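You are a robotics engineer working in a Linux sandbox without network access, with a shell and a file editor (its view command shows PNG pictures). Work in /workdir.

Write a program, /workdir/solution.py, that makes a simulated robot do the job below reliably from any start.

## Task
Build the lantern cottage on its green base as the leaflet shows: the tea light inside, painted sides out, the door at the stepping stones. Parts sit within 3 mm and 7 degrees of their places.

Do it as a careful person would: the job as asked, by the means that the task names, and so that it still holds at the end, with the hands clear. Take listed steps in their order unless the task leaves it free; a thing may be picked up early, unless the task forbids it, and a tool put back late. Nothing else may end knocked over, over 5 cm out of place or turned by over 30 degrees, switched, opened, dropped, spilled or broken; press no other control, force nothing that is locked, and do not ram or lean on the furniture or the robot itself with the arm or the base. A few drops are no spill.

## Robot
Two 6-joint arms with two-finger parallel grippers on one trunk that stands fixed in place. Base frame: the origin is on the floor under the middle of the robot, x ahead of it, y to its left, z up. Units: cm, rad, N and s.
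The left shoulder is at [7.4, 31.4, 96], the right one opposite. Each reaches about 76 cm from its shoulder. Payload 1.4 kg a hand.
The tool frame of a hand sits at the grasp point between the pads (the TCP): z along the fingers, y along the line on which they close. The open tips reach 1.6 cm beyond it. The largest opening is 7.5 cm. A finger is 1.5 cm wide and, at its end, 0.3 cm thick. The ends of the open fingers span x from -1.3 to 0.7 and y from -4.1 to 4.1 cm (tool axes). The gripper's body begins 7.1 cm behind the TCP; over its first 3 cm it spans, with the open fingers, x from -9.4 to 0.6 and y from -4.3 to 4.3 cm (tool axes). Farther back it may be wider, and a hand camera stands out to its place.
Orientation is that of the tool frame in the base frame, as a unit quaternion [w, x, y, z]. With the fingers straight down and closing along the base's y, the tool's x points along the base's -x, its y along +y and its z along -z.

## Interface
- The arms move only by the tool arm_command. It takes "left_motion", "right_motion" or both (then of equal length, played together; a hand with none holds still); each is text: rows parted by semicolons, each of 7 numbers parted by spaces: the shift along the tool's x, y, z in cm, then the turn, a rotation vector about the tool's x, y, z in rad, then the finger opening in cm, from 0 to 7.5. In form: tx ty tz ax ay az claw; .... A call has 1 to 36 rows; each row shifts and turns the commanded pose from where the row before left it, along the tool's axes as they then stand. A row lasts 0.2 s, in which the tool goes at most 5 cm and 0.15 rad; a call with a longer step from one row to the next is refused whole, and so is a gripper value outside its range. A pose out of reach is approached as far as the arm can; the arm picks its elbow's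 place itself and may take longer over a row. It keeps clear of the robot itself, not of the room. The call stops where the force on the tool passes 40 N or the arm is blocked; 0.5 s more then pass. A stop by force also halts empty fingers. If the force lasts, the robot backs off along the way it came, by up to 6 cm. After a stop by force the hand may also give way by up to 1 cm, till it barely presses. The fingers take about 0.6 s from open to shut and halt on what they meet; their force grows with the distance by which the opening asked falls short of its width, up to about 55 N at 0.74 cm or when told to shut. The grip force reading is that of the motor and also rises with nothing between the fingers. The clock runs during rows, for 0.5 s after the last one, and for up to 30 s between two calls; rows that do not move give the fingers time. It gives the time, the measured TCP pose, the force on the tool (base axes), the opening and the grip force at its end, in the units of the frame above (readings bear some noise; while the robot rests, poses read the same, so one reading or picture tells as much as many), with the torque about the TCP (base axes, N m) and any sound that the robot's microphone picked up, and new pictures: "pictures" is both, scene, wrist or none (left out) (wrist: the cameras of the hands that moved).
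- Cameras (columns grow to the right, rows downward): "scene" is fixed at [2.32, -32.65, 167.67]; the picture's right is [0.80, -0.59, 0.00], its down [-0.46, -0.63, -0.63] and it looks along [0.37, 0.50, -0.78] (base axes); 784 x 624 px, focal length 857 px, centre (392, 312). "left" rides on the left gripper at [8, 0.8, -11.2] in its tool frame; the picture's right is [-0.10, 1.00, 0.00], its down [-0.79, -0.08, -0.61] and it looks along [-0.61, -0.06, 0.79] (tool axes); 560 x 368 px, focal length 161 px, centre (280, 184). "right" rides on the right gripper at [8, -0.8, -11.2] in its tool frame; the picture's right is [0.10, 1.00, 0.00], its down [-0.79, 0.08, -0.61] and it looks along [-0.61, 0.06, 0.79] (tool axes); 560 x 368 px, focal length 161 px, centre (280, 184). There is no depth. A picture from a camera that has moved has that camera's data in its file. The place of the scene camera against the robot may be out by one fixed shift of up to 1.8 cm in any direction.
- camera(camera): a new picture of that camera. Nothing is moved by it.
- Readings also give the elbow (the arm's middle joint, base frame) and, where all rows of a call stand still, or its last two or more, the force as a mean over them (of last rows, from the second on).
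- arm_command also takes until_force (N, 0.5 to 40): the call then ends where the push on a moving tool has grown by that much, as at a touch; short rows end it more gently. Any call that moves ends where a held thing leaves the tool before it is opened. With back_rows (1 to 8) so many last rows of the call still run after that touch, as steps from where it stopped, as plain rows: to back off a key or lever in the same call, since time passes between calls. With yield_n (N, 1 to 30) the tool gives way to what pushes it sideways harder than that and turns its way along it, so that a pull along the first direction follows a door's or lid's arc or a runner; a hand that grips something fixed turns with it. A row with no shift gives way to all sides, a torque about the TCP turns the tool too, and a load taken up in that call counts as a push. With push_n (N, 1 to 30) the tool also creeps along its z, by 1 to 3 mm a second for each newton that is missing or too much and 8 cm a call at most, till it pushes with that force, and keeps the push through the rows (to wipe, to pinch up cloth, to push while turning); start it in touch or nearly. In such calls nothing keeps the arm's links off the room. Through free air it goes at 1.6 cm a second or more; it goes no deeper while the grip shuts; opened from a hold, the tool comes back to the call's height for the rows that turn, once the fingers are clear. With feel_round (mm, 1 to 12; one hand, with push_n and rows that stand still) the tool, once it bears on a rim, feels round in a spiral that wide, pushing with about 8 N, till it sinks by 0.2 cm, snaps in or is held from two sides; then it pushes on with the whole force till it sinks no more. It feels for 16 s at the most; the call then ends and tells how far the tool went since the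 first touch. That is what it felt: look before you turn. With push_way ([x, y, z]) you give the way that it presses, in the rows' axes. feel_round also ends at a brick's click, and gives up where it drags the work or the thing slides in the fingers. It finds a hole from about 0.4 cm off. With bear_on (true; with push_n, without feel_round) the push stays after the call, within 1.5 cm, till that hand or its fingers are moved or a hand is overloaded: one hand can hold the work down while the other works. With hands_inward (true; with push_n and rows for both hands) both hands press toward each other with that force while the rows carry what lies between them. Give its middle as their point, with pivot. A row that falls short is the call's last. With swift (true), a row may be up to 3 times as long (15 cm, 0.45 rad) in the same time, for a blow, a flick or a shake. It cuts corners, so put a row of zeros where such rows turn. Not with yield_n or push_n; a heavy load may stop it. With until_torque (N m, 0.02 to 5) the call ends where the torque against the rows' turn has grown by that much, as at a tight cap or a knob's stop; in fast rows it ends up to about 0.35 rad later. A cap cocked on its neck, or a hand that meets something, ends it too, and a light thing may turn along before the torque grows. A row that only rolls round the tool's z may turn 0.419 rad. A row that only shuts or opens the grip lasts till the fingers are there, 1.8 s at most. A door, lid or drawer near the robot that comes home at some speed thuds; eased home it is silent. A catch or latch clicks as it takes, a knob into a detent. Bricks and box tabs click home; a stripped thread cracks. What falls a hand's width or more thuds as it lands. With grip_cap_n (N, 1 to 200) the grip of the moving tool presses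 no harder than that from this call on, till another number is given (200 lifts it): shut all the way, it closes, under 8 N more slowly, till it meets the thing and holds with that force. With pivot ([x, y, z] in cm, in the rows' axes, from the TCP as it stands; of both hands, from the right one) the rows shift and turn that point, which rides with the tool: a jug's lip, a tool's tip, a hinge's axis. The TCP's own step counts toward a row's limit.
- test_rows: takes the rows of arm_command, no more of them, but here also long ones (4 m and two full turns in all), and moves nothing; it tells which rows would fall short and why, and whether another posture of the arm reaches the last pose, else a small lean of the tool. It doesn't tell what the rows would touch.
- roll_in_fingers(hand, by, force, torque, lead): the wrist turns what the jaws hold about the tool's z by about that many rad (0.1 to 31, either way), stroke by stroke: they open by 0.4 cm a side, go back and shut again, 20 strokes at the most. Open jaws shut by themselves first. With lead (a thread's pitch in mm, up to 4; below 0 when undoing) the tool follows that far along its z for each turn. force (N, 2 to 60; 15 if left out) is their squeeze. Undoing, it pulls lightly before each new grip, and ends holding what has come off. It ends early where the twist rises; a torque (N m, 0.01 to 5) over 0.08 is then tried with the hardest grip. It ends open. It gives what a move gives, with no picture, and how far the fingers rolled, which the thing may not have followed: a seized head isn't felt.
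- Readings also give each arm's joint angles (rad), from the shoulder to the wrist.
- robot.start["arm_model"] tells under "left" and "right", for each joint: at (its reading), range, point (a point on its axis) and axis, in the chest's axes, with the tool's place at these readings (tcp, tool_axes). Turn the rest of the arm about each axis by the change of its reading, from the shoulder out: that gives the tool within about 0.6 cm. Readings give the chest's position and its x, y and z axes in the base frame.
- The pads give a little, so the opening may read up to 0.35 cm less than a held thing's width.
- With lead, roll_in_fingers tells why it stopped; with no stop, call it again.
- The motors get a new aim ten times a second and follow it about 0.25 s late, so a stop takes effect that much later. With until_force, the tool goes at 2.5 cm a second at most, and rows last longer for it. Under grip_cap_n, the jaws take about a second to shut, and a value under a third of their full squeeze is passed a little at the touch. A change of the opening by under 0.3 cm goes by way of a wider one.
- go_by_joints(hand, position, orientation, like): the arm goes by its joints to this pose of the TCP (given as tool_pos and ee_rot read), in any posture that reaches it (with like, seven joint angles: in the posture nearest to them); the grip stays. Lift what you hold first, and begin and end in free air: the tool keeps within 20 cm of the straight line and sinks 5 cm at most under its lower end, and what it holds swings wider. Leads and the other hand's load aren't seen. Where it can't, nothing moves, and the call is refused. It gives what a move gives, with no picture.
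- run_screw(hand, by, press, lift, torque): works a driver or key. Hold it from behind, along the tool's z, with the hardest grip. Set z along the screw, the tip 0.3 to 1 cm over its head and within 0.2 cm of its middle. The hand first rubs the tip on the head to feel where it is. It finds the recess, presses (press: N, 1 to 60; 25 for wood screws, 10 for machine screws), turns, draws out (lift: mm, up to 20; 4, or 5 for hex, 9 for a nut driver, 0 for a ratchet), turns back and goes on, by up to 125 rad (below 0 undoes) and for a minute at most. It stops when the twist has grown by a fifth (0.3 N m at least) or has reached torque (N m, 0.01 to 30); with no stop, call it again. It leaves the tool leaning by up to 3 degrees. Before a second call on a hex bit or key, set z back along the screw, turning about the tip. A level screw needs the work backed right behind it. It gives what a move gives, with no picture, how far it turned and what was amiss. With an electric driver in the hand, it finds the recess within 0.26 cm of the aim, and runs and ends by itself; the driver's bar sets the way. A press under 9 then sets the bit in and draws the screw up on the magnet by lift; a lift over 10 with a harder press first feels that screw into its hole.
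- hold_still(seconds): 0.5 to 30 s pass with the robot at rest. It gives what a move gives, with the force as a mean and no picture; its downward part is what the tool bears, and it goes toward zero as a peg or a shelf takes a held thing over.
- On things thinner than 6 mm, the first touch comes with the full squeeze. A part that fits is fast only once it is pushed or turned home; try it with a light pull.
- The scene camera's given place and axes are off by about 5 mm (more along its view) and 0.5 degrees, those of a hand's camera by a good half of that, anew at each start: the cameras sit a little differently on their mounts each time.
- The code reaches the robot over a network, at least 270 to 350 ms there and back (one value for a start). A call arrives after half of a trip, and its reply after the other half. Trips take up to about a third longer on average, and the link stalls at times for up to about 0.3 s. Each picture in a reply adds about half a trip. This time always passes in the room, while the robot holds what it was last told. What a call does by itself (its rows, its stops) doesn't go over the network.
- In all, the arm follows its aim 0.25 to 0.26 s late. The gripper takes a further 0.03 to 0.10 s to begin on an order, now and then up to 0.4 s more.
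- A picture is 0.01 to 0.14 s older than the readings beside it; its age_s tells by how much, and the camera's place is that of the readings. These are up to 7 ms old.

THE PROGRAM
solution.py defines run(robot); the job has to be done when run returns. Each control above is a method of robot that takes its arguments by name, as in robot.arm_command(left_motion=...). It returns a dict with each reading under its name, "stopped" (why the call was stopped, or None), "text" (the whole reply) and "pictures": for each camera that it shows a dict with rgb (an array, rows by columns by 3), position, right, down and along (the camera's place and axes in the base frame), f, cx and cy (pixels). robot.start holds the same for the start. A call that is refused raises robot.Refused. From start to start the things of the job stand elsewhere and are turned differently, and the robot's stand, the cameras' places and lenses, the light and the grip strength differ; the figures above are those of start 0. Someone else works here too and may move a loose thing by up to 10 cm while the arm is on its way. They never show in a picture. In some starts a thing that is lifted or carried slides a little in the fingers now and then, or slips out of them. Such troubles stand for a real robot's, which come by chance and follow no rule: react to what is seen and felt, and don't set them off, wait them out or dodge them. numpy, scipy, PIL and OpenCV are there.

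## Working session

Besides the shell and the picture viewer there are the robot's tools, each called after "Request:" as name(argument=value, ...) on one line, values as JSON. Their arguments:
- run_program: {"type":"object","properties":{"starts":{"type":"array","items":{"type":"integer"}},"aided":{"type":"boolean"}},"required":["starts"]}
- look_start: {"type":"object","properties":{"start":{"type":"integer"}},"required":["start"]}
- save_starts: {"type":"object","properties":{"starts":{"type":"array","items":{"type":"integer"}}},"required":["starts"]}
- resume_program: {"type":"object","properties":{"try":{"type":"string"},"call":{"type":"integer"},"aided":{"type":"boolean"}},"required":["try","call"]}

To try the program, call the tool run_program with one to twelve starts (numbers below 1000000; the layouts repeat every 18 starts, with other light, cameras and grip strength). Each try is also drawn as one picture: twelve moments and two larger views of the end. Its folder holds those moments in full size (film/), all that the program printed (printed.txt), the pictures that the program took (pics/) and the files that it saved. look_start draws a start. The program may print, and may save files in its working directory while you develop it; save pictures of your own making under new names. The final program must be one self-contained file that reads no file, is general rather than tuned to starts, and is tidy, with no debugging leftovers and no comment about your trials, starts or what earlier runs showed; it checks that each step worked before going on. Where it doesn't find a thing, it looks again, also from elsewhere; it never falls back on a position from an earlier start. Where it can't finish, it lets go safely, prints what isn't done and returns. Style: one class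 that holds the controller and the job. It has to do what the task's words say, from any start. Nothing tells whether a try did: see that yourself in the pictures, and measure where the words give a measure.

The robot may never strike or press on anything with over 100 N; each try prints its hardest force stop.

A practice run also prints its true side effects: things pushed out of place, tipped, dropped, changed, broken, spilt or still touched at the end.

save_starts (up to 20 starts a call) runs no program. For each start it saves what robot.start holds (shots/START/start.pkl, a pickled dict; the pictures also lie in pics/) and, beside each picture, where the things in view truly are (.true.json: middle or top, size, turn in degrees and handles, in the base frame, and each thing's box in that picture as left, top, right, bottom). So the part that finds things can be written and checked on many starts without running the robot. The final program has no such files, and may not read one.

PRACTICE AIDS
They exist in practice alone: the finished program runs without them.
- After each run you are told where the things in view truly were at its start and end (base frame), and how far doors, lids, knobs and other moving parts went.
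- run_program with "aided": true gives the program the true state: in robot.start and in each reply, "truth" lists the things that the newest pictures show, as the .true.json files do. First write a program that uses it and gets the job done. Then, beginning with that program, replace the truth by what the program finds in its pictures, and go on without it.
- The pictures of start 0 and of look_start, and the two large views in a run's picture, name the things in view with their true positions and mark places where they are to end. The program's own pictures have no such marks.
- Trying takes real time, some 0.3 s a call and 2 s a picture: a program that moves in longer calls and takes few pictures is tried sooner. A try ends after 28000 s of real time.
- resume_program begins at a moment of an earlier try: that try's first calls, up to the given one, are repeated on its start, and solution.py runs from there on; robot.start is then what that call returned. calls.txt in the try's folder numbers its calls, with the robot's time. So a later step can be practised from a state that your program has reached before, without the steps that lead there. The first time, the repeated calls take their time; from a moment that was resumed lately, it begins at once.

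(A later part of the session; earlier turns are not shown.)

```bash
cd /workdir && sed -n 1,480p src/c_job.py
```

```text
# ---------------------------------------------------------------- how a hand differs from its reading

def error_kernel(hand, first, second):
    """Covariance between the hand's errors at two stacks of read poses."""
    def causes(poses):
        """What shifts of the base and the tool, and turns of the joints and the tool, do to the hand."""
        _, pitch, swing, _ = links(hand, solve(hand, poses)[0])
        effect = np.zeros((len(poses), 6, 12))
        effect[:, :3, :3], effect[:, :3, 3:6] = 0.4 * np.eye(3), 0.2 * poses[:, :3, :3]
        effect[:, 3:, 6] = 2 * DEG * UP
        effect[:, 3:, 7], effect[:, 3:, 8] = 3 * DEG * pitch[:, :3, 1], 3 * DEG * swing[:, :3, 0]
        effect[:, 3:, 9:] = poses[:, :3, :3] * np.array([1, 1, 3]) * DEG
        return effect.reshape(-1, 12)

    apart = (size(first[:, None, :3, 3] - second[:, :3, 3]) / 20)**2
    apart += (3 - np.einsum("aij,bij->ab", first[:, :3, :3], second[:, :3, :3])) / 1.2**2
    return (causes(first) @ causes(second).T + np.kron(np.exp(-apart / 2), spread(0.25, 0.25, 0.25, 0.7, 0.7, 0.7))
            + np.kron(np.exp(-apart * 15), spread(0.06, 0.06, 0.06, 0.2, 0.2, 0.2)))


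def paced(poses, stride, angle):
    """The poses with straight steps between them."""
    steps = [poses[0]]
    for start, end in zip(poses, poses[1:]):
        way = offset(start, end)
        count = int(max(size(way[:3]) / stride, size(way[3:]) / angle)) + 1
        steps += [nudge(start, way * (i + 1) / count) for i in range(count)]
    return np.array(steps)


def ease(count):
    """Shares of a way, one for each row, that start and end gently."""
    share = np.arange(1, count + 1) / count
    return share - np.sin(2 * np.pi * share) / (4 * np.pi)


# ---------------------------------------------------------------- the parts and their ways into the house

def attitudes(shape, tips, yaws):
    """Poses in which a thing may rest on the table: a row of yaws for each tip about its x and y."""
    tipped = np.array([turn("x", x * DEG) @ turn("y", y * DEG) for x, y in tips])
    tipped[:, :2, 3] = -carry(tipped, shape.middle[None])[:, 0, :2]
    tipped[:, 2, 3] = TABLE - carry(tipped, shape.points)[..., 2].min(1)
    return turn("z", np.array(yaws) * DEG) @ tipped[:, None]


def resting(item):
    """The nearest pose in which a thing rests on the table."""
    tipped, pose = attitudes(item.shape, item.kind.tips, [0])[:, 0], item.pose
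    rest = tipped[(tipped[:, 2, :3] @ pose[2, :3]).argmax()]
    spin = Rotation.align_vectors(UP, pose[:3, :3] @ rest[2, :3])[0]
    return nudge(pose, np.r_[0, 0, rest[2, 3] - pose[2, 3], spin.as_rotvec()])


def toppled(item):
    return where(item)[2, 2] < 0.8


def grasp_list(spots, yaws, tilts, reaches=0.0):
    """Tool poses that put spots of a part between the pads, each some reach beyond the TCP.

    It costs to hold the part steeply, off centre or by the very tips.
    """
    spots = np.c_[spots, np.broadcast_to(reaches, len(spots))]
    x, y, z, reach, yaw, tilt = np.array([(*spot, yaw, tilt) for spot, yaw, tilt in product(spots, yaws, tilts)]).T
    return Record(poses=pointing(x, y, z, yaw * DEG, tilt * DEG) @ shift(z=-reach),
                  costs=((tilt - 15) / 35)**2 + (np.hypot(x, y) / 1.5)**2 + (reach - reach.min())**2)


def gives(leans=(0,), twists=(0,), axis="x", height=0.0):
    """Small turns that a part can make where it stands as the fingers shut, with their costs."""
    lean, twist = np.array(list(product(leans, twists)), float).T
    return Record(poses=about((0, 0, height), turn(axis, lean * DEG) @ turn("z", twist * DEG)),
                  costs=(lean / 6.5)**2 + (twist / 13)**2)


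def span(width, places):
    """A hold from edge to edge of a lying panel, slanted so that the panel can be stood up.

    A place is the middle between the fingertips in the panel's x and z, and the angle at which they point.
    """
    tools = [pointing(0, 0, 0, np.pi * (tilt < 0), tilt * DEG) @ shift(z=-1.45) for tilt in (-30, -22, 30, 42)]
    poses = [shift(x, 0, z) @ turn("y", -angle * DEG) @ turn("x", face * np.pi / 2) @ tool
             for (x, z, angle), face, tool in product(places, SIGNS, tools)]
    return Record(width=width, opening=OPEN, approach=2.0, gives=gives(),
                  grasps=Record(poses=np.array(poses), costs=np.zeros(len(poses))))


def way_in(seat, rows, corner=(0, 0), tips=(0, 0, 0), kept=0.0):
    """The poses by which a part is led to a seat, tipped so that one corner of its foot goes first.

    A row holds the corner's offsets along x and y, away from the part's middle, and its height.
    The part hovers at the first row and is checked at the next two. The others sink the corner and
    press it against the sides that guide it. There the part is righted, but for a share of its
    lean that is kept.
    """
    out, press, low = np.sign(corner), np.array(rows[-1][:2]), rows[-1][2]

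    def pose(x, y, z, shares=(1, 1, 1)):
        tilt, lean, twist = np.multiply(tips, shares) * (out[0], -out[1], out.prod()) * DEG
        tipped = turn("z", twist) @ turn("y", tilt) @ turn("x", lean)
        return shift(z=z) @ seat @ shift(*out * (x, y)) @ about((*corner, 0), tipped)

    hover, stage, start, *catch = (pose(*row) for row in rows)
    righting = [pose(*0.9 * press, low - 0.05, (0, 1, 1)), pose(*0.6 * press, low - 0.25, (0, kept, 0))]
    return Record(seat=seat, hover=hover, stage=stage, start=start, catch=np.array(catch), righting=np.array(righting),
                  end=pose(*0.1 * press, -0.3, (0, kept, 0)), corner=np.array([[*corner, 0.0]]),
                  sides=out * np.sign(press), cost=(2.5 * kept)**2)


def way_onto_peg(yaw, x, y):
    """A way for the chimney; it had better press the roof toward the door, where that has less play."""
    way = way_in(shift(0, 3.59, 7.79) @ turn("z", yaw * DEG), CHIMNEY_ROWS, (0.66 * x, 0.66 * y), (9, 9, 0))
    return altered(way, cost=8.0 * (way.seat[1, :2] @ way.sides > 0))


def origin(way):
    """The pose in whose axes a way is given: that of its carrier, or the robot's base."""
    return where(way.carrier) if way.carrier else np.eye(4)


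GABLE_ROWS = [(-1.2, -1.2, 4), (-0.9, -0.9, 1.9), (-0.6, -0.6, 1.2), (-0.4, -0.4, 0.5), (0.55, 0.55, 0.35)]
WALL_ROWS = [(-1.6, -1.2, 4), (-1.2, -0.9, 1.9), (-0.7, -0.6, 1.2),
             (-0.6, -0.4, 0.5), (-0.45, 0.7, 0.45), (0.45, 0.7, 0.3)]
DOOR_ROWS = [(-0.7, 1.6, 4), (-0.7, 1.1, 2), (-0.6, 0.55, 1.4),
             (-0.5, -0.55, 1.1), (-0.4, -0.55, 0.4), (0.55, -0.45, 0.3)]
LIGHT_ROWS = [(-1.2, 0, 4), (-1.0, 0, 1.9), (-0.7, 0, 1.2), (-0.45, 0, 0.45), (0.55, 0, 0.3)]
CHIMNEY_ROWS = [(0.7, 0.7, 4), (0.6, 0.6, 2.2), (0.4, 0.4, 1.5), (0.25, 0.25, 0.85), (-0.35, -0.35, 0.65)]
ROOF_ROWS = [(0, 0, 4), (0, 0, 2), (0, 0, 1.1), (0, 0, 0.3)]
TABLE_ROWS = [(0, 0, 4), (0, 0, 1.5), (0, 0, 0.6), (0, 0, 0.3)]

SIGNS = (-1, 1)
KEPT = (0, 0.4, 0.56)  # a gable might not fall back upright from the last of these leans
TILTS = range(-40, 71, 10)
SQUARE = range(0, 360, 90)
ALL_ROUND = range(0, 360, 15)

# What is known of a kind of thing:
#   yaws, tips      the attitudes in which it rests on the table
#   props           further tips, in which it may lean on other things after a fall
#   twins           the yaws in which it looks nearly the same
#   leans           how far it may tip over in a slot
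#   width, opening  its width between the pads, and how far they open for it
#   approach        from how far back the fingers slide onto it
#   span            another such hold, for when it has fallen
#   carrier, depth  what its seat is on, and how deep the seat is
#   cover           the later part that shuts it in
THING = Record(yaws=ALL_ROUND, tips=[(0, 0)], props=[], twins=[0], leans=[],
               approach=0.8, span=None, carrier=None, cover=None)
PANEL = altered(THING, width=1.2, carrier="base", depth=0.8, cover="roof", twins=[0, 180],
                leans=[-20, -10, 10, 20], tips=[(0, 0), (90, 0), (-90, 0), (0, 90), (0, -90)],
                props=list(product((-60, -30, 30, 60), range(0, 360, 45))))
GABLE = altered(PANEL, opening=5, gives=gives((0, -5, 5, -10, 10)),
                grasps=grasp_list([(0, 0, 8.3), (0, 0, 7.2), (-1.5, 0, 6.9), (1.5, 0, 6.9)], (0, 180), TILTS),
                span=span(7.0, [(3.14, 3.08, 157.5), (-3.14, 3.08, 22.5), (-1.32, 7.54, -67.5), (1.32, 7.54, -112.5)]))
WALL = altered(PANEL, opening=4.5, gives=gives((0, -5, 5, -10, 10, -14, 14)),
               grasps=grasp_list([(x, 0, 4.9) for x in (-1.2, 0, 1.2)], (0, 180), TILTS),
               span=span(6.08, [(2.8, 3.04, 180), (-2.8, 3.04, 0)]))
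WALL_KINDS = [altered(WALL, ways=[way_in(shift(3.8 * x, 0, FLOOR) @ turn("z", x * np.pi / 2), WALL_ROWS,
                                         (3.75 * x, 0.6 * y), (-0.7, 10, 0), kept)
                                  for y, kept in product(SIGNS, KEPT)])
              for x in SIGNS]
KINDS = {
    "base": THING,
    "stand": THING,
    "leaflet": altered(THING, yaws=range(-120, -59, 6)),
    "tea light": altered(
        THING, width=3.8, opening=7, carrier="base", depth=0.8, cover="window gable", gives=gives(),
        yaws=range(0, 360, 60), tips=[(0, 0), (90, 0)], twins=range(0, 360, 2),
        grasps=grasp_list([(0, 0, 1.5), (0, 0, 1.7)], range(0, 360, 20), range(0, 61, 10), 1.0),
        ways=[way_in(shift(z=FLOOR) @ turn("z", yaw * DEG), LIGHT_ROWS, (1.9, 0), (10, 0, 0))
              for yaw in range(0, 360, 30)]),
    "window gable": altered(
        GABLE, ways=[way_in(shift(0, 4.39, FLOOR) @ turn("z", np.pi), GABLE_ROWS,
                            (4.4 * x, 0.6 * y), (3.5, 10, 1.5), kept)
                     for x, y, kept in product(SIGNS, SIGNS, KEPT[:2])]),
    "door gable": altered(
        GABLE, ways=[way_in(shift(0, -4.39, FLOOR), DOOR_ROWS, (4.4 * x, -0.6), (3.5, 10, 0), kept)
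                     for x, kept in product(SIGNS, KEPT[:2])]),
    "wall": WALL_KINDS[0],
    "roof": altered(
        THING, width=1.34, opening=4.5, carrier="base", depth=0.62, tips=[(0, 0), (90, 0), (-90, 0)],
        twins=[0, 180], gives=gives((0, -9, 9, -18, 18), (0, -15, 15, -25, 25), "y", 7),
        grasps=grasp_list([(0, y, 7.95) for y in (-1.5, 0, 1.5)], (90, 270), TILTS),
        ways=[altered(way_in(shift(0, y, 5.75), ROOF_ROWS), cost=2 * abs(y)) for y in (0.04, 0.2, -0.13)]),
    "chimney": altered(
        THING, width=2.33, opening=5, carrier="roof", depth=1.1, gives=gives(twists=(0, -10, 10, -20, 20, -30, 30)),
        yaws=range(0, 180, 36), tips=[(0, 0), (90, 0)], twins=SQUARE,
        grasps=grasp_list([(0, 0, 2.0), (0, 0, 2.4), (0, 0, 1.7)], SQUARE, [*range(-20, 51, 10), 53], (0, 0, 1.8)),
        ways=[way_onto_peg(*choice) for choice in product(SQUARE, SIGNS, SIGNS)]),
}
STEPS = [["tea light"], ["window gable"], ["first wall", "second wall"], ["door gable"], ["roof"], ["chimney"]]
ORDER = sum(STEPS, [])

# How far a thing may have strayed between two pictures.
ON_TABLE = spread(0.3, 0.3, 0.001, 0.002, 0.002, 2)
IN_PLACE = spread(0.1, 0.1, 0.02, 0.5, 0.5, 0.5)
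LEANING = spread(0.1, 0.1, 0.05, 2, 2, 0.5)
LET_GO = spread(0.3, 0.3, 0.3, 3, 3, 3)
IN_FINGERS = spread(0.04, 0.03, 0.04, 0.3, 0.4, 0.3)
JUST_TAKEN = spread(0.12, 0.03, 0.15, 0.3, 0.7, 0.3)
SLID = spread(0.13, 0.03, 0.13, 0.3, 4, 0.3)
PUSHED = spread(0.5, 0.03, 0.5, 0.3, 8, 0.3)
FALLEN = spread(2, 2, 2, 15, 15, 15)
IN_PADS = np.array([1, 0, 1, 0, 1, 0])  # the ways in which a thing can move between the pads

PARK = {hand: pointing(26, 36 * side, 98, 0.2 * side) for hand, side in SIDE.items()}
LOOKOUTS = [(hand, pointing(x, y * side, z, yaw * side, tilt))
            for pair in (((32, 22, 98, -0.2, 0.25), (48, 16, 100, -0.1, 0.5)),
                         ((42, 34, 96, 0, 0.35), (36, 2, 96, -0.5, 0.3)))
            for hand, side in SIDE.items() for x, y, z, yaw, tilt in pair]


def kit():
    """The things of the job, none of them found yet."""
    def thing(name, kind, parent=None, y=0.0):
        pose = shift(0, y, 0.7 if parent else TABLE)
        things[name] = frame(name, pose, parent, MODELS[kind], kind=KINDS[kind], hold=None, rest=None,
                             known=False, placed=False, propped=False, aside=False, failures=0, tried=[])
        things[name].lost = not parent
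        expect(things[name], pose, IN_PLACE if parent else ON_TABLE)
        return things[name]

    things = {}
    thing("base", "base")
    thing("leaflet", "leaflet")
    for gable, wall in (("window gable", "first wall"), ("door gable", "second wall")):
        stand = thing(gable + "'s stand", "stand")
        thing(gable, gable, stand, 3.5)
        thing(wall, "wall", stand, -3.5)
    things["second wall"].kind = WALL_KINDS[1]
    for name in ("roof", "tea light", "chimney"):
        thing(name, name)
    return things


def doubtful(item, seen):
    """Whether too little of a thing's edges was found; paper and what stands in the house show theirs poorly."""
    if item.placed or item.name == "leaflet":
        return seen.length > 60 and seen.share < 0.25
    return seen.length > 14 and seen.share < 0.42


class Setback(Exception):
    """A step did not work out."""


class CottageBuilder:
    """Moves the arms, keeps track of the things and builds the cottage."""

    def __init__(self, robot):
        self.robot = robot
        self.random = np.random.default_rng(0)
        self.things = kit()
        self.table = np.array([(18.0, -60.0), (88.0, 70.0)])  # two of its corners, generous until it is seen
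        self.command = {hand: read_pose(robot.start, hand) for hand in SIDE}
        self.opening = dict.fromkeys(SIDE, OPEN)
        self.errors = {hand: [] for hand in SIDE}  # read poses, with the nudges to the poses that pictures showed
        self.sag = dict.fromkeys(SIDE, np.zeros(6))  # what has to be added to an aim for the hand to get there
        self.bare_sag = dict(self.sag)  # the same without a load
        self.margin = dict.fromkeys(SIDE, 0.0)  # more room for an arm that has touched something
        self.leaning = False
        self.future = {}  # parts as they will stand later, while a plan looks ahead
        self.tools, self.mounts, self.cameras, self.grips, self.aims = {}, {}, {}, {}, {}
        self.reply = robot.start
        for hand, reading in self.command.items():
            self.grips[hand] = frame(hand + " grip", np.eye(4))
            self.mounts[hand] = inverse(reading) @ camera_pose(robot.start["pictures"][hand])
            self.cameras[hand] = frame(hand + " camera", self.mounts[hand])
            expect(self.cameras[hand], self.mounts[hand], spread(0.3, 0.3, 0.3, 0.3, 0.3, 0.3))
        self.take(robot.start)

    # ------------------------------------------------------------ where the hands truly are

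    def expected_error(self, hand, readings):
        """The nudges from read poses to the true ones, and the covariance of the first."""
        own = error_kernel(hand, readings[:1], readings[:1])
        if not self.errors[hand]:
            return np.zeros((len(readings), 6)), own
        known, errors = map(np.array, zip(*self.errors[hand][-40:]))
        age = np.arange(len(known))[::-1]
        noise = np.kron(np.diag(np.minimum(1 + 3 * age**2, 40)), spread(0.015, 0.015, 0.015, 0.05, 0.05, 0.05))
        cross = error_kernel(hand, known, readings)
        gain = np.linalg.solve(error_kernel(hand, known, known) + noise, np.c_[errors.ravel(), cross[:, :6]])
        return (gain[:, 0] @ cross).reshape(-1, 6), own - cross[:, :6].T @ gain[:, 1:]

    def readings_for(self, hand, poses, rounds=3):
        """What the hand will read when it truly is at these poses."""
        readings = poses
        for _ in range(rounds):
            readings = nudge(poses, -self.expected_error(hand, readings)[0])
        return readings

    def note(self, hand, reading):
        """Sets up a new frame for a hand from its read pose."""
        error, cov = self.expected_error(hand, reading[None])
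        tool = frame(hand, reading, shape=hand_model(self.reply[hand + "_gripper_width"]), reading=reading)
        expect(tool, nudge(reading, error[0]), cov + spread(0.15, 0.15, 0.15, 0.5, 0.5, 0.5))
        self.tools[hand] = self.grips[hand].parent = tool
        self.cameras[hand] = altered(self.cameras[hand], parent=tool)

    def take(self, reply):
        self.reply = reply
        for hand in SIDE:
            self.note(hand, read_pose(reply, hand))

    def load(self, hand):
        """The part that a hand holds, if any."""
        return next((item for item in self.things.values() if item.parent is self.grips[hand]), None)

    def grasp_on(self, part):
        """The tool's pose on the part that it holds."""
        return inverse(part.parent.pose @ part.pose)

    # ------------------------------------------------------------ room to move

    def room(self, hand, poses, opening, load=None, without=None):
        """The least gap between the arm, with its load, and everything else."""
        balls = hand_balls(opening)
        if load:
            balls = np.r_[balls, np.pad(carry(inverse(self.grasp_on(load)), load.shape.outline), ((0, 0), (0, 1)))]
        middles, radii = arm_balls(hand, solve(hand, poses)[0])
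        points = np.concatenate([carry(poses, balls[:, :3]), middles], -2)
        radii = np.r_[balls[:, 3], radii + self.margin[hand]]
        x, y, z = np.moveaxis(points, -1, 0)
        gap = np.minimum(z - TABLE, self.table[:, 1].max() - y)
        for item in {**self.things, **self.future}.values():
            if item.known and item is not without and not rides_on(item, self.tools[hand]):
                gap = np.minimum(gap, distance(item.shape, where(item), points, 8))
        from_trunk = np.maximum(x - 16, z - 104) - radii
        return np.minimum(gap - radii, 5 * from_trunk).min(-1)

    def route(self, hand, goal):
        """Joint angles of the corners of a short and roomy way to a pose."""
        ends = np.array([self.tools[hand].pose, goal])
        opening, load = self.opening[hand], self.load(hand)
        tightest = self.room(hand, ends, opening, load).min()
        least = min(0.6 * tightest, tightest - 0.2, 1.2)
        joints = solve(hand, ends)[0]
        share = np.clip(self.random.uniform(-0.6, 1.6, (700, 1)), 0, 1)
        drift = self.random.normal(0, 1, (700, 6)) * (5, 5, 4, 0.1, 0.1, 0.15) + (-4, 0, 5, 0, 0, 0)
        drift *= self.random.uniform(0.2, 1.8, (700, 1))
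        vias = nudge(links(hand, joints[0] + share * (joints[1] - joints[0]))[3], drift)
        vias = vias[solve(hand, self.readings_for(hand, vias, 1))[1] > 2]
        vias = vias[self.room(hand, vias, opening, load) > 2][:80]
        joints = np.r_[joints, solve(hand, vias)[0]]
        lengths = size((joints[:, None] - joints) * (45, 35, 35, 22, 18, 10))
        costs, tested = lengths + 3, set()
        while True:
            total, before = dijkstra(costs, indices=1, return_predecessors=True)
            if not total[0] < 1e5:
                raise Setback(f"no free way for the {hand} hand")
            way = [0]
            while way[-1] != 1:
                way.append(before[way[-1]])
            fresh = {(min(leg), max(leg)) for leg in zip(way, way[1:])} - tested
            if not fresh:
                return joints[way]
            tested |= fresh
            for a, b in fresh:
                poses = links(hand, np.linspace(joints[a], joints[b], int(lengths[a, b]) + 3))[3]
                room = self.room(hand, poses, opening, load)
                costs[a, b] += (np.maximum(3.5 - room, 0)**3).sum() + 1e5 * (room.min() < least)
                costs[b, a] = costs[a, b]

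    def standoff(self, hand, pose, opening):
        """A pose nearby with the fingers clear of the part, from which they can slide straight onto it."""
        back, up = lattice(np.arange(0, 7.1, 1), np.arange(0, 6.1, 1.5)).T
        shares = np.array([1, 0.7, 0.45, 0.2])[:, None]
        poses = shift(z=shares * up) @ pose @ shift(z=-shares * back)
        room = self.room(hand, poses, opening)
        slack = solve(hand, self.readings_for(hand, poses[0], 1))[1]
        costs = 5 * np.maximum(2.6 - room[0], 0)**2 + 10 * np.maximum(1 - room.min(0), 0)**2
        costs += np.maximum(3 - slack, 0)**2 + 50 * (slack < 0.5) + 0.1 * back + 0.15 * up
        return poses[0, costs.argmin()]

    # ------------------------------------------------------------ moving

    def play(self, hand, commands):
        """Sends commanded poses as rows, and checks that they ran and that the load is still held."""
        for first in range(0, len(commands), 36):
            rows, pose = [], self.command[hand]
            for command in commands[first:first + 36]:
                row = between(pose, command)
                row = np.r_[row[:3].round(2), row[3:].round(4)]
                rows.append(" ".join(f"{value:.4f}" for value in (*row, self.opening[hand])))
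                pose = pose @ step(row)
            self.take(self.robot.arm_command(**{hand + "_motion": "; ".join(rows)}))
            text, load = self.reply["text"], self.load(hand)
            short = self.reply["stopped"] or "out of reach" in text
            self.command[hand] = nudge(self.tools[hand].reading, self.sag[hand]) if short else pose
            if load and self.reply[hand + "_gripper_width"] < 0.6 * load.hold.width:
                self.unload(hand, load)
                load.lost = True
                raise Setback(f"the {load.name} slipped out of the fingers")
            if "leant on" in text and not self.leaning:
                self.margin[hand] += 1
            self.leaning, was_leaning = "leant on" in text, self.leaning
            if short or (self.leaning and not was_leaning):
                raise Setback(f"the {hand} arm didn't get through")

    def unload(self, hand, part):
        """Takes a part to be out of the hand, at the place that it last left or came to."""
        part.parent, pose = part.rest
        part.aside, part.propped, self.sag[hand] = False, False, self.bare_sag[hand]
        expect(part, pose, IN_PLACE if part.parent else ON_TABLE)

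    def drive(self, hand, readings, free=True):
        """Goes from the first read pose through the others, making up for the arm's sag and friction.

        What the hand misses the last one by in free air tells more about its sag.
        """
        joints = solve(hand, nudge(readings, self.sag[hand]))[0]
        leads = JOINT_FRICTION * np.clip(np.diff(joints, axis=0) / (0.02 * DEG), -1, 1)
        self.aims[hand] = readings[-1]
        self.play(hand, paced([self.command[hand], *links(hand, joints[1:] + leads)[3]], 4.5, 0.14)[1:])
        if free:
            miss, most = offset(self.tools[hand].reading, readings[-1]), np.repeat([0.5, DEG], 3)
            self.sag[hand] = self.sag[hand] + 0.6 * np.clip(miss, -most, most)

    def travel(self, hand, goal, opening=None):
        """Goes to a pose by a free way, with the other hand parked."""
        if goal is not PARK[hand]:
            self.park(OTHER[hand])
        if opening is not None:
            self.opening[hand] = opening
        corners = self.route(hand, goal)
        readings = [self.tools[hand].reading]
        for a, b in zip(corners, corners[1:]):
            steps = links(hand, np.linspace(a, b, 21))[3]
            steps = between(steps[:-1], steps[1:])
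            count = int(20 * max(size(steps[:, :3]).max() / 2.6, size(steps[:, 3:]).max() / 0.085)) + 2
            readings += list(self.readings_for(hand, links(hand, a + ease(count)[:, None] * (b - a))[3]))
        self.drive(hand, np.array(readings))

    def park(self, hand):
        if size(self.tools[hand].pose[:3, 3] - PARK[hand][:3, 3]) > 6:
            self.travel(hand, PARK[hand])

    def glide(self, hand, goal, pace=0.7):
        """Goes straight to a pose through free air."""
        self.drive(hand, paced([self.tools[hand].reading, *self.readings_for(hand, goal[None])], pace, 0.08 * pace))

    def press(self, hand, goals):
        """Aims slowly through poses from the last aim, while what the hand holds may rub on things."""
        readings = self.readings_for(hand, np.reshape(goals, (-1, 4, 4)))
        self.drive(hand, paced([self.aims[hand], *readings], 0.22, 0.02), free=False)

    def aim(self, hand, goal, tolerance, crowded=True):
        """Brings the hand to a pose that is worked out anew from each picture; tells whether it got there."""
        for _ in range(4):
            self.glide(hand, goal(), 0.3 if crowded else 0.7)
            self.look(hand, crowded=crowded)
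            miss = size(offset(self.tools[hand].pose, goal()) * (1, 1, 0.5, 4, 4, 4))
            if miss < tolerance or (crowded and miss > 1):
                break
        return miss < tolerance + 0.3

    def set_fingers(self, hand, opening):
        """Opens or shuts the fingers; returns the width that they come to."""
        self.opening[hand] = opening
        self.play(hand, [self.command[hand]])
        return self.reply[hand + "_gripper_width"]

    # ------------------------------------------------------------ looking

    def view(self, hand):
        """Takes a picture with a hand's camera."""
        picture = self.robot.camera(camera=hand)["pictures"][hand]
        self.note(hand, camera_pose(picture) @ inverse(self.mounts[hand]))
        hands = list(self.tools.values())
        return view_of(picture, self.cameras[hand], hands=hands, bodies=hands, tool=self.tools[hand])

    def stage(self, views, sought=None):
        """Puts the things whose places are known into the views, and returns them."""
        things = [item for item in self.things.values()
                  if not missing(item) or item is sought or (rides_on(item, sought) and not item.lost)]
        for view in views:
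```

```bash
cd /workdir && sed -n 481,1000p src/c_job.py
```

```text
            view.bodies, view.table = view.hands + things, self.table
        return things

    def places(self, margin):
        """Points on the table, at least that far from its edge."""
        grid = lattice(np.arange(15.0, 90), np.arange(-60.0, 75))
        return grid[inside(self.table, grid) > margin]

    def find(self, item, views, reach=np.inf, tips=None):
        """Searches the views for a thing on the table, with what stands on it; tells how well it was seen."""
        members = [other for other in self.stage(views, item) if rides_on(other, item)]
        before, last = altered(item), where(item)
        places = self.places(1)
        places = places[size(places - last[:2, 3]) < reach]
        kind, item.parent, best = item.kind, None, None
        loose = bool(tips and kind.props)
        cov = FALLEN if loose else spread(3, 3, 2, 4, 4, 10) if item.name == "base" else spread(2, 2, 0.2, 1, 1, 10)
        guesses = search(views, item, attitudes(item.shape, tips or kind.tips[:1], kind.yaws), places)
        for guess in guesses + [before.prior] * (item.known and not before.parent):
            expect(item, guess, cov)
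            seen = fit(views, [item], members, WIDE if loose or item.shape.radius > 10 else NEAR).values()
            merit = sum(one.length * (one.share - 0.6) for one in seen) - 1.5
            sound = all(one.share > 0.5 for one in seen if one.length > 30)
            if sound and any(shows(view, item) for view in views) and merit > (best.merit if best else 0):
                twins = turn("z", np.array(kind.twins if item.known and not loose else [0]) * DEG)
                twin = twins[np.einsum("aij,ij->a", (item.pose @ twins)[:, :3, :3], last[:3, :3]).argmax()]
                best = Record(merit=merit, pose=item.pose @ twin, level=resting(item) @ twin)
        if best:
            item.propped = loose and size(offset(best.pose, best.level) * (0, 0, 1, 9, 9, 0)) > 1
            expect(item, *(best.pose, IN_PLACE) if item.propped else (best.level, ON_TABLE))
            item.pose, item.lost, item.placed = best.pose, False, False
            for member in members:
                member.known = True
        else:
            vars(item).update(vars(before))
        return best

    def follow(self, item, views):
        """Fits a thing that may not be quite where it was, along with the hands; tells whether that went well."""
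        things, tools = self.stage(views, item), [view.tool for view in views]
        before = [altered(one) for one in (item, *tools)]
        raised = item.parent or item.propped
        for stages in (NEAR, WIDE) if raised else (NEAR,):
            expect(item, item.pose, LET_GO if raised else 9 * ON_TABLE)
            seen = fit(views, [item, *tools], things, stages)
            members = [seen[one.name] for one in things if rides_on(one, item)]
            if any(one.length > 14 and one.share > 0.62 for one in members):
                expect(item, item.pose, IN_PLACE if raised else ON_TABLE)
                item.lost = False
                self.judge(item)
                return True
            if stages is NEAR:
                lost = item.lost or doubtful(item, seen[item.name])
            for one, old in zip((item, *tools), before):
                vars(one).update(vars(old))
        item.lost, item.placed = lost, item.placed and not lost
        return False

    def seat_of(self, part):
        """The way whose seat the part's foot is down in, if any."""
        kind = part.kind
        if kind.carrier and not missing(part) and not missing(self.things[kind.carrier]):
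            pose = inverse(where(self.things[kind.carrier])) @ where(part)
            way = min(kind.ways, key=lambda way: size(between(way.seat, pose)[3:]) + way.cost)
            foot = part.shape.points[part.shape.points[:, 2] < 0.1]
            moves = carry(inverse(way.seat) @ pose, foot) - foot
            if moves[:, 2].max() < 0.7 * kind.depth and size(moves[:, :2].mean(0)) < 0.45 and size(moves).max() < 1:
                return way
        return None

    def judge(self, part):
        """Notes whether a part stands upright in its seat."""
        way = self.seat_of(part)
        part.placed = bool(way) and where(part)[2, 2] > np.cos(5 * DEG)
        if part.placed:
            part.parent = self.things[part.kind.carrier]
            expect(part, way.seat, IN_PLACE)

    def shut_in(self, item):
        """Whether a part is in its place behind a later one, so that it can't have moved."""
        return item.placed and item.kind.cover and self.things[item.kind.cover].placed

    def review(self, item, views, urgent):
        """Looks for a thing where it was, then around there, and if it is urgent, on the whole table."""
        was_lost = item.lost
        if not item.known:
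            self.find(item, views)
        elif not self.follow(item, views):
            if not item.parent and (urgent or item.lost and not was_lost):
                self.find(item, views, 13)
            for tips in (item.kind.tips, item.kind.props):
                if item.lost and urgent and tips:
                    self.find(item, views, tips=tips)

    def examine(self, views, wanted=None, crowded=False):
        """Corrects the poses of the hands and the things by the views; tells how well each thing was seen."""
        tools = [view.tool for view in views]
        held = self.load(tools[-1].name)
        urgent = [item.name for item in lineage(wanted)] if wanted else []
        starts = [tool.pose for tool in tools]
        for stages in (WIDE if np.trace(tools[0].cov[3:, 3:]) > (2.5 * DEG)**2 else NEAR, WIDE):
            marks = [item for item in self.stage(views) if item is not held and item is not wanted]
            for tool, start in zip(tools, starts):
                tool.pose = start
            seen = fit(views, tools, marks, stages)
            strays = [item.name for item in marks if seen[item.name].length > 14 and seen[item.name].share < 0.42]
            if len(strays) < sum(one.length > 14 for one in seen.values()) / 2 or stages is WIDE:
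                break
        for item in self.things.values():
            may_lean = item.kind.leans and item.parent and (item.placed or item is wanted) and not self.shut_in(item)
            if wanted and may_lean and not missing(item):
                self.check_turns(item, views, turn("x", np.array(item.kind.leans) * DEG), LEANING, NEAR)
            unsure = item.lost or item.name in urgent or (item.name in strays and not self.shut_in(item))
            if unsure and not (item.parent and missing(item.parent)):
                self.review(item, views, item.name in urgent)
        if held and not crowded:
            self.check_grip(held, views)
        elif not held and wanted is self.things["roof"] and not missing(wanted):
            self.check_turns(wanted, views, [turn("z", np.pi)], IN_PLACE, FINE)
        things = self.stage(views)
        free = [item for item in things if not any(item.parent is grip for grip in self.grips.values())]
        seen = fit(views, tools + free + ([held.parent] if held else []), things, FINE)
        for item in free:
            if not item.placed:
                item.prior = item.pose
        for tool in tools:
            self.errors[tool.name].append((tool.reading, offset(tool.reading, tool.pose)))
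        return seen

    def check_turns(self, part, views, turns, cov, stages):
        """Turns a part's model if its edges clearly show it so: a panel leaning, or the peg at the roof's far end."""
        self.stage(views)
        before = altered(part)
        expect(part, before.pose, IN_PLACE)
        best = Record(votes=fit(views, [part], [part], FINE)[part.name].votes + 1, pose=None)
        for change in turns:
            expect(part, before.pose @ change, cov)
            votes = fit(views, [part], [part], stages)[part.name].votes
            if votes > best.votes:
                best = Record(votes=votes, pose=part.pose, prior=before.prior @ change)
        vars(part).update(vars(before))
        if best.pose is not None:
            part.pose, part.prior = best.pose, best.prior
            self.judge(part)

    def check_grip(self, part, views):
        """Finds how the part lies between the pads: as before, slid down by its weight, or pushed any way."""
        grip, best = part.parent, None
        self.stage(views)
        prior, fresh = grip.prior, grip.cov[0, 0] > IN_FINGERS[0, 0] * 2
        down = np.r_[-(prior @ part.pose)[:3, 2], 0, 0, 0] * IN_PADS
        sliding = SLID + np.outer(down, down) * 0.3**2
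        guesses = [(0, 0, JUST_TAKEN if fresh else IN_FINGERS, FINE, 0), (0, 0, PUSHED, WIDE, 5)]
        guesses += [(0.4, angle, sliding, NEAR, 1.5) for angle in (0, -5, 5)]
        guesses += [(sunk, 0, sliding, NEAR, 4) for sunk in (1.3, 2.2, 3.1)]
        for sunk, angle, cov, stages, cost in guesses:
            expect(grip, nudge(prior, sunk * down), cov)
            grip.pose = grip.pose @ turn("y", angle * DEG)
            seen = fit(views, [grip], [part], stages)[part.name]
            moved = between(grip.prior, grip.pose)
            merit = 4 * seen.votes + sum(colour_gain(view, part, prior) for view in views) / 100
            merit -= cost + moved @ np.linalg.solve(grip.cov, moved) / 2
            if not best or merit > best.merit:
                best = Record(merit=merit, pose=grip.pose, slid=fresh or cost > 0)
        expect(grip, step(between(np.eye(4), best.pose) * IN_PADS) if best.slid else prior, IN_FINGERS)
        grip.pose = best.pose

    def look(self, hand, wanted=None, crowded=False):
        """Takes and uses a picture; where it is crowded around a held part, that is taken not to have slid."""
        return self.examine([self.view(hand)], wanted, crowded)

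    def survey(self):
        """Finds the base from both hands, which ties their views together, and then the other things."""
        base, views, sightings = self.things["base"], [], []
        for hand, pose in LOOKOUTS:
            self.travel(hand, pose)
            views.append(self.view(hand))
            self.cameras[hand].prior = self.cameras[hand].pose
            self.stage(views)
            fit(views[-1:], [self.cameras[hand]], [self.tools[hand]], NEAR)
            best = self.find(base, views[-1:])
            if best and best.merit > 15:
                sightings.append((best, views[-1]))
            if len(views) % 4 == 0 and len({view.tool.name for _, view in sightings}) == 2:
                break
        if not sightings:
            raise Setback("the base was not found")
        surest = max((best for best, _ in sightings), key=lambda best: best.merit)
        expect(base, surest.level, 100 * ON_TABLE)
        sightings = [(best, view) for best, view in sightings if size(offset(best.pose, surest.pose)[3:]) < 0.4]
        for best, view in sightings:
            view.tool.pose = base.pose @ inverse(best.pose) @ view.tool.pose
        views = [view for _, view in sightings]
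        self.stage(views)
        fit(views, [base] + [view.tool for view in views], [base], FINE)
        expect(base, base.pose, 0.1 * ON_TABLE)
        top = np.concatenate([table_top(view, base.pose[:2, 3]) for view in views])
        self.table = np.array([top.min(0), top.max(0)])
        self.examine(views)
        self.take(self.reply)

    def seek(self, item):
        """Looks for a lost thing from one place after another, the nearest first."""
        best_spot = where(item)[:2, 3] - (10, 0)
        for hand, pose in sorted(LOOKOUTS, key=lambda lookout: size(lookout[1][:2, 3] - best_spot)):
            if missing(item):
                self.travel(hand, pose)
                self.look(hand, item)
        if missing(item):
            raise Setback(f"the {item.name} was not found")

    # ------------------------------------------------------------ choosing how to hold and carry a part

    def strain(self, hand, poses, opening, part):
        """What it costs to work at these poses, for reach and for room."""
        cost = np.full(poses.shape[:-2], 200.0)
        worth = solve(hand, poses)[1] > -1.5
        if worth.any():
            readings = self.readings_for(hand, poses[worth], 1)
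            slack = np.minimum(solve(hand, readings)[1], solve(hand, shift(z=3.5) @ readings)[1] + 1)
            room = self.room(hand, poses[worth], opening, without=part)
            cost[worth] = (0.15 * np.maximum(6 - slack, 0)**2 + 8 * np.maximum(2 - slack, 0)**2 + 100 * (slack < 0.5)
                           + 4 * np.maximum(1.2 - room, 0)**2 + 100 * (room < 0.1))
        return cost

    def holds(self, part):
        """The hands and holds by which a part may be taken."""
        kind = part.kind
        return list(product(SIDE, (kind, kind.span) if kind.span and toppled(part) else (kind,)))

    def taking(self, hand, hold, part, poses, grasps):
        """The costs of taking a part that stands at these poses, by pose, give and grasp."""
        turns = hold.gives.poses if poses.ndim == 2 else hold.gives.poses[:1]
        tools = poses[..., None, None, :, :] @ turns[:, None] @ grasps
        return self.strain(hand, tools, hold.opening, part) + hold.gives.costs[:len(turns), None]

    def putting(self, hand, hold, part, ways, grasps):
        """The costs of leading a part along these ways, by way and grasp."""
        poses = np.array([origin(way) @ [way.start, shift(z=0.3) @ way.righting[0], shift(z=0.3) @ way.end]
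                          for way in ways])
        strains = self.strain(hand, poses[:, :, None] @ grasps, min(hold.width + 1.5, OPEN), part)
        return strains.max(1) + np.array([way.cost for way in ways])[:, None]

    def seats(self, part):
        """The ways to the part's seat; those that it has failed on cost a little more."""
        carrier = self.future.get(part.kind.carrier, self.things[part.kind.carrier])
        return [altered(way, carrier=carrier, index=i, cost=way.cost + 0.7 * part.tried.count(i))
                for i, way in enumerate(part.kind.ways)]

    def outlook(self, part, poses):
        """What it will cost to bring a part from these poses to its seat, once the steps before it are done."""
        for name in ORDER[:ORDER.index(part.name)]:
            item = self.things[name]
            self.future[name] = altered(item, parent=self.things["base"], pose=item.kind.ways[0].seat, known=True)
        grasps, costs = part.kind.grasps, np.full(len(poses), np.inf)
        for hand in SIDE:
            onward = self.putting(hand, part.kind, part, self.seats(part), grasps.poses).min(0) + grasps.costs
            good = np.argsort(onward)[:max(12, 200 // len(poses))]
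            taking = self.taking(hand, part.kind, part, poses, grasps.poses[good])[:, 0]
            costs = np.minimum(costs, (taking + onward[good]).min(1))
        self.future.clear()
        return costs

    def stopovers(self, part):
        """Ways to free places on the table, each with the cost of getting on from there with a new grasp.

        A toppled part may be set down on any side, and may need further stops.
        """
        tipped = attitudes(part.shape, part.kind.tips[:None if toppled(part) else 1], [0])[:, 0]
        reach = size(carry(tipped, part.shape.points)[..., :2]).max()
        places = self.places(reach)
        places = np.pad(places[places[:, 0] < 62], ((0, 0), (0, 1)), constant_values=TABLE)
        gaps = inside(self.table, places[:, :2]) - reach + 0.5
        for item in self.things.values():
            if item.known and item is not part:
                gaps = np.minimum(gaps, distance(item.shape, where(item), places + UP, 20) - reach)
        free = self.random.choice(np.flatnonzero(gaps >= min(0.5, gaps.max())), 500)
        poses = shift(*places[free, :2].T) @ turn("z", self.random.uniform(0, 2 * np.pi, len(free)))
        poses = poses @ np.resize(tipped, poses.shape)
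        stop = 5 + np.maximum(2.5 - gaps[free], 0)**4
        costs = stop + np.minimum(self.outlook(part, poses), 60)
        if toppled(part):
            grips = np.concatenate([self.taking(hand, hold, part, poses, hold.grasps.poses)[:, 0]
                                    for hand, hold in self.holds(part)], 1)
            for _ in range(2):
                costs = np.minimum(costs, stop + (grips + (grips + costs[:, None]).min(0)).min(1))
        return [altered(way_in(poses[i], TABLE_ROWS), carrier=None, index=None, cost=costs[i])
                for i in np.argsort(costs)[:200 * len(tipped)]]

    def plan(self, part):
        """The cheapest hand, grasp and way that take a part to its seat, if need be by a stop on the table.

        A grasp with which the part has failed to go in several times is rather given up.
        """
        offers, toll = [], 0
        for hand, hold in self.holds(part):
            if part.parent is self.grips[hand]:
                offers = [Record(hand=hand, hold=part.hold, grasps=self.grasp_on(part)[None],
                                 costs=np.zeros(1), gives=[np.eye(4)])]
                toll = 40 * (part.failures > 2)
                break
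            costs = self.taking(hand, hold, part, where(part), hold.grasps.poses) + hold.grasps.costs
            costs += self.random.uniform(0, 1.5 * part.failures, costs.shape[1])
            good = np.argsort(costs.min(0))[:60]
            offers.append(Record(hand=hand, hold=hold, grasps=hold.grasps.poses[good],
                                 costs=costs.min(0)[good], gives=hold.gives.poses[costs.argmin(0)[good]]))
        best = Record(cost=np.inf)
        for list_ways, count, more in ((self.seats, None, toll), (self.stopovers, 15, 0))[part.aside:]:
            if best.cost > 7:
                ways = list_ways(part)
                for offer in offers:
                    costs = self.putting(offer.hand, offer.hold, part, ways, offer.grasps[:count])
                    costs += offer.costs[:count] + more
                    way, grasp = np.unravel_index(costs.argmin(), costs.shape)
                    if costs[way, grasp] < best.cost:
                        best = Record(cost=costs[way, grasp], part=part, hand=offer.hand, hold=offer.hold,
                                      grasp=offer.grasps[grasp], give=offer.gives[grasp], way=ways[way])
        return best

    def plan_walls(self, walls):
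        """Shares the two seats out between the walls, and gives the plan for the one that is easier."""
        choices = []
        for kinds in permutations(WALL_KINDS):
            walls[0].kind, walls[1].kind = kinds
            choices.append((kinds, [self.plan(wall) for wall in walls]))
        kinds, plans = min(choices, key=lambda choice: sum(plan.cost for plan in choice[1]))
        walls[0].kind, walls[1].kind = kinds
        return min(plans, key=lambda plan: plan.cost)

    # ------------------------------------------------------------ taking and placing

    def pick(self, part, plan):
        """Takes a part; lifts it clear, unless it only leans in its seat and can be righted there."""
        hand, hold, planned, seat = plan.hand, plan.hold, where(part), self.seat_of(part)

        def goal():
            if part.placed or size(offset(planned, where(part)) * (1, 1, 1, 8, 8, 8)) > 2:
                raise Setback(f"the {part.name} is not where it was")
            return where(part) @ plan.give @ plan.grasp

        def astride():
            """Nearly the goal, but more evenly around the part, which gives only when the fingers shut."""
            return nudge(goal(), offset(goal(), where(part) @ plan.grasp) * (0.6, 0.6, 0.6, 0, 0, 0))

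        part.failures += 1
        self.travel(hand, self.standoff(hand, astride(), hold.opening), hold.opening)
        self.look(hand, part)
        if missing(part):
            raise Setback(f"the {part.name} is not to be seen")
        there = self.aim(hand, lambda: astride() @ shift(z=-hold.approach), 0.7) and self.aim(hand, goal, 0.3)
        if not there or abs(self.set_fingers(hand, 0) - hold.width) > 0.45:
            raise Setback(f"the fingers missed the {part.name}")
        in_fingers, stood = between(self.tools[hand].pose, goal()) * IN_PADS, where(part) @ plan.give
        self.bare_sag[hand] = self.sag[hand]
        part.rest = part.parent, part.pose if part.parent else part.prior
        part.parent, part.pose, part.hold = self.grips[hand], inverse(plan.grasp), hold
        part.failures, part.lost = 0, False
        expect(part.parent, step(in_fingers), JUST_TAKEN)
        if seat and self.settle(hand, part, altered(seat, carrier=self.things[part.kind.carrier])):
            return
        self.lift(hand, stood[:3, 2] if stood[2, 2] > 0.8 else UP)
        if size(part.parent.pose[:3, 3] - in_fingers[:3]) > 0.7:
            self.press(hand, shift(z=-0.2) @ stood @ self.grasp_on(part))
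            self.let_go(hand, part)
            raise Setback(f"the {part.name} slid down as it was lifted")

    def lift(self, hand, way=UP):
        self.glide(hand, shift(*3.5 * way) @ self.tools[hand].pose)
        self.look(hand)

    def let_go(self, hand, part):
        """Opens the fingers as far as there is room, draws them off and looks at the part."""
        pose, openings = self.tools[hand].pose, np.minimum(part.hold.width + np.array([3, 2.2, 1.5]), OPEN)
        opening = next((opening for opening in openings if self.room(hand, pose, opening) > 0.7), openings[-1])
        self.unload(hand, part)
        self.judge(part)
        self.set_fingers(hand, opening)
        self.glide(hand, self.standoff(hand, pose, opening))
        self.look(hand, part)

    def tool_poses(self, part, way, poses):
        """Where the hand must be for its part to be at these poses of a way."""
        if way.carrier and missing(way.carrier):
            raise Setback(f"the {way.carrier.name} is not where it was")
        return origin(way) @ poses @ self.grasp_on(part)

    def lead_in(self, hand, part, way):
        """Slides the part's low corner against the sides that guide it and rights it; tells whether it caught.

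        Where the corner is short of a side the hand aims farther, but not so far as to drag the house along.
        """
        self.press(hand, self.tool_poses(part, way, way.catch))
        for _ in range(4):
            self.look(hand, crowded=True)
            seat = where(way.carrier) @ way.seat
            miss = (carry(inverse(seat) @ where(part), way.corner) - way.corner)[0]
            lag = (offset(self.tools[hand].reading, self.aims[hand])[:3] @ seat[:3, :3])[:2]
            beyond, below = way.sides * miss[:2], part.kind.depth - miss[2]
            short = np.where(way.sides, beyond, -np.abs(miss[:2])) < (-0.3 if below > 0.35 else -0.2)
            stuck = short & (np.abs(lag) > 1.1)
            if beyond.max() > 0.45:
                return False
            if below > 0.1 and (short == stuck).all():
                self.press(hand, self.tool_poses(part, way, way.righting))
                return True
            push = np.clip(lag + short * (0.2 * way.sides - miss[:2]), -1.3, 1.3) - lag
            push = np.r_[push, 0.25 if stuck.any() else 0.08 if short.any() else -0.25]
            farther = shift(*seat[:3, :3] @ push) @ self.aims[hand]
            self.drive(hand, paced([self.aims[hand], farther], 0.2, 1), free=False)
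        return False

    def place(self, part, plan):
        """Leads the held part along its way and lets go if it went in or stands on the table; else lifts it."""
        hand, way, guided = plan.hand, plan.way, plan.way.sides.any()
        part.failures += 1
        part.tried.append(way.index)
        self.travel(hand, self.tool_poses(part, way, way.hover))
        part.rest = way.carrier, way.seat
        self.look(hand, self.things["base"] if way.carrier else None)
        tolerance = 0.3 if guided or not way.carrier else 0.13
        free = (self.aim(hand, lambda: self.tool_poses(part, way, way.stage), 0.35, crowded=False)
                and self.aim(hand, lambda: self.tool_poses(part, way, way.start), tolerance))
        if not free and not way.carrier:
            self.let_go(hand, part)
        elif not free or (guided and not self.lead_in(hand, part, way)) or not self.settle(hand, part, way):
            self.press(hand, self.tools[hand].pose)
            self.lift(hand)

    def settle(self, hand, part, way):
        """Presses the held part home, and lets go if it is down; tells whether it did."""
        self.press(hand, self.tool_poses(part, way, way.end))
        self.look(hand, crowded=True)
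        if way.carrier and not self.seat_of(part):
            return False
        part.rest = way.carrier, way.seat
        self.let_go(hand, part)
        return True

    # ------------------------------------------------------------ the job

    def due(self):
        """The parts of the first step that isn't done."""
        steps = ([self.things[name] for name in names if not self.things[name].placed] for names in STEPS)
        return next((parts for parts in steps if parts), [])

    def advance(self, parts):
        """Does the next thing toward getting one of these parts into the house, or setting another aside."""
        held = self.load("left") or self.load("right")
        if held:
            held.aside = not any(part is held for part in parts)
        parts = [held] if held else [item for item in self.things.values() if item.aside] or parts
        for item in [self.things["base"], self.things[parts[0].kind.carrier]] + parts:
            if missing(item):
                return self.seek(item)
        plan = self.plan_walls(parts) if len(parts) == 2 else self.plan(parts[0])
        if plan.cost > 90:
            plan.part.aside = False
            raise Setback(f"the {plan.part.name} is out of reach")
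        if held:
            self.place(held, plan)
        else:
            self.pick(plan.part, plan)

    def back_off(self):
        """Draws each hand clear of whatever it is near."""
        for hand in SIDE:
            load = self.load(hand)
            if not load and self.opening[hand] == 0:
                self.set_fingers(hand, min(self.reply[hand + "_gripper_width"] + 2.5, OPEN))
            pose = self.tools[hand].pose
            if self.room(hand, pose, self.opening[hand], load) < 1.2:
                self.glide(hand, shift(z=3) @ pose if load else self.standoff(hand, pose, self.opening[hand]))
                self.look(hand)

    def attempt(self, action, *arguments):
        """Does something, and backs off if that goes wrong; tells whether it worked."""
        try:
            action(*arguments)
            return True
        except (Setback, ValueError, self.robot.Refused) as setback:
            print(f"Setback: {setback}.")
            if action != self.back_off:
                self.attempt(self.back_off)
            return False

    def prepare(self):
        """Looks for what the survey missed; marks the chimney to be moved first if the house would hem it in."""
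        for item in self.things.values():
            if not item.known:
                self.attempt(self.seek, item)
        chimney = self.things["chimney"]
        chimney.aside = chimney.known and bool(self.outlook(chimney, where(chimney)[None])[0] > 20)

    def build(self):
        """Does the job as far as it can be done, sets down what is still held and parks the hands."""
        if any(self.attempt(self.survey) for _ in range(2)):
            self.attempt(self.prepare)
            setbacks = 0
            for _ in range(80):
                if self.due() and setbacks < 15:
                    setbacks += not self.attempt(self.advance, self.due())
        for _ in range(4):
            if self.load("left") or self.load("right"):
                self.attempt(self.advance, [])
        for hand in (*SIDE, *SIDE):
            self.attempt(self.park, hand)
        left = [name for name in ORDER if not self.things[name].placed]
        print("Not in place: " + ", ".join(left) + "." if left else "The cottage is built.")


def run(robot):
    CottageBuilder(robot).build()
```

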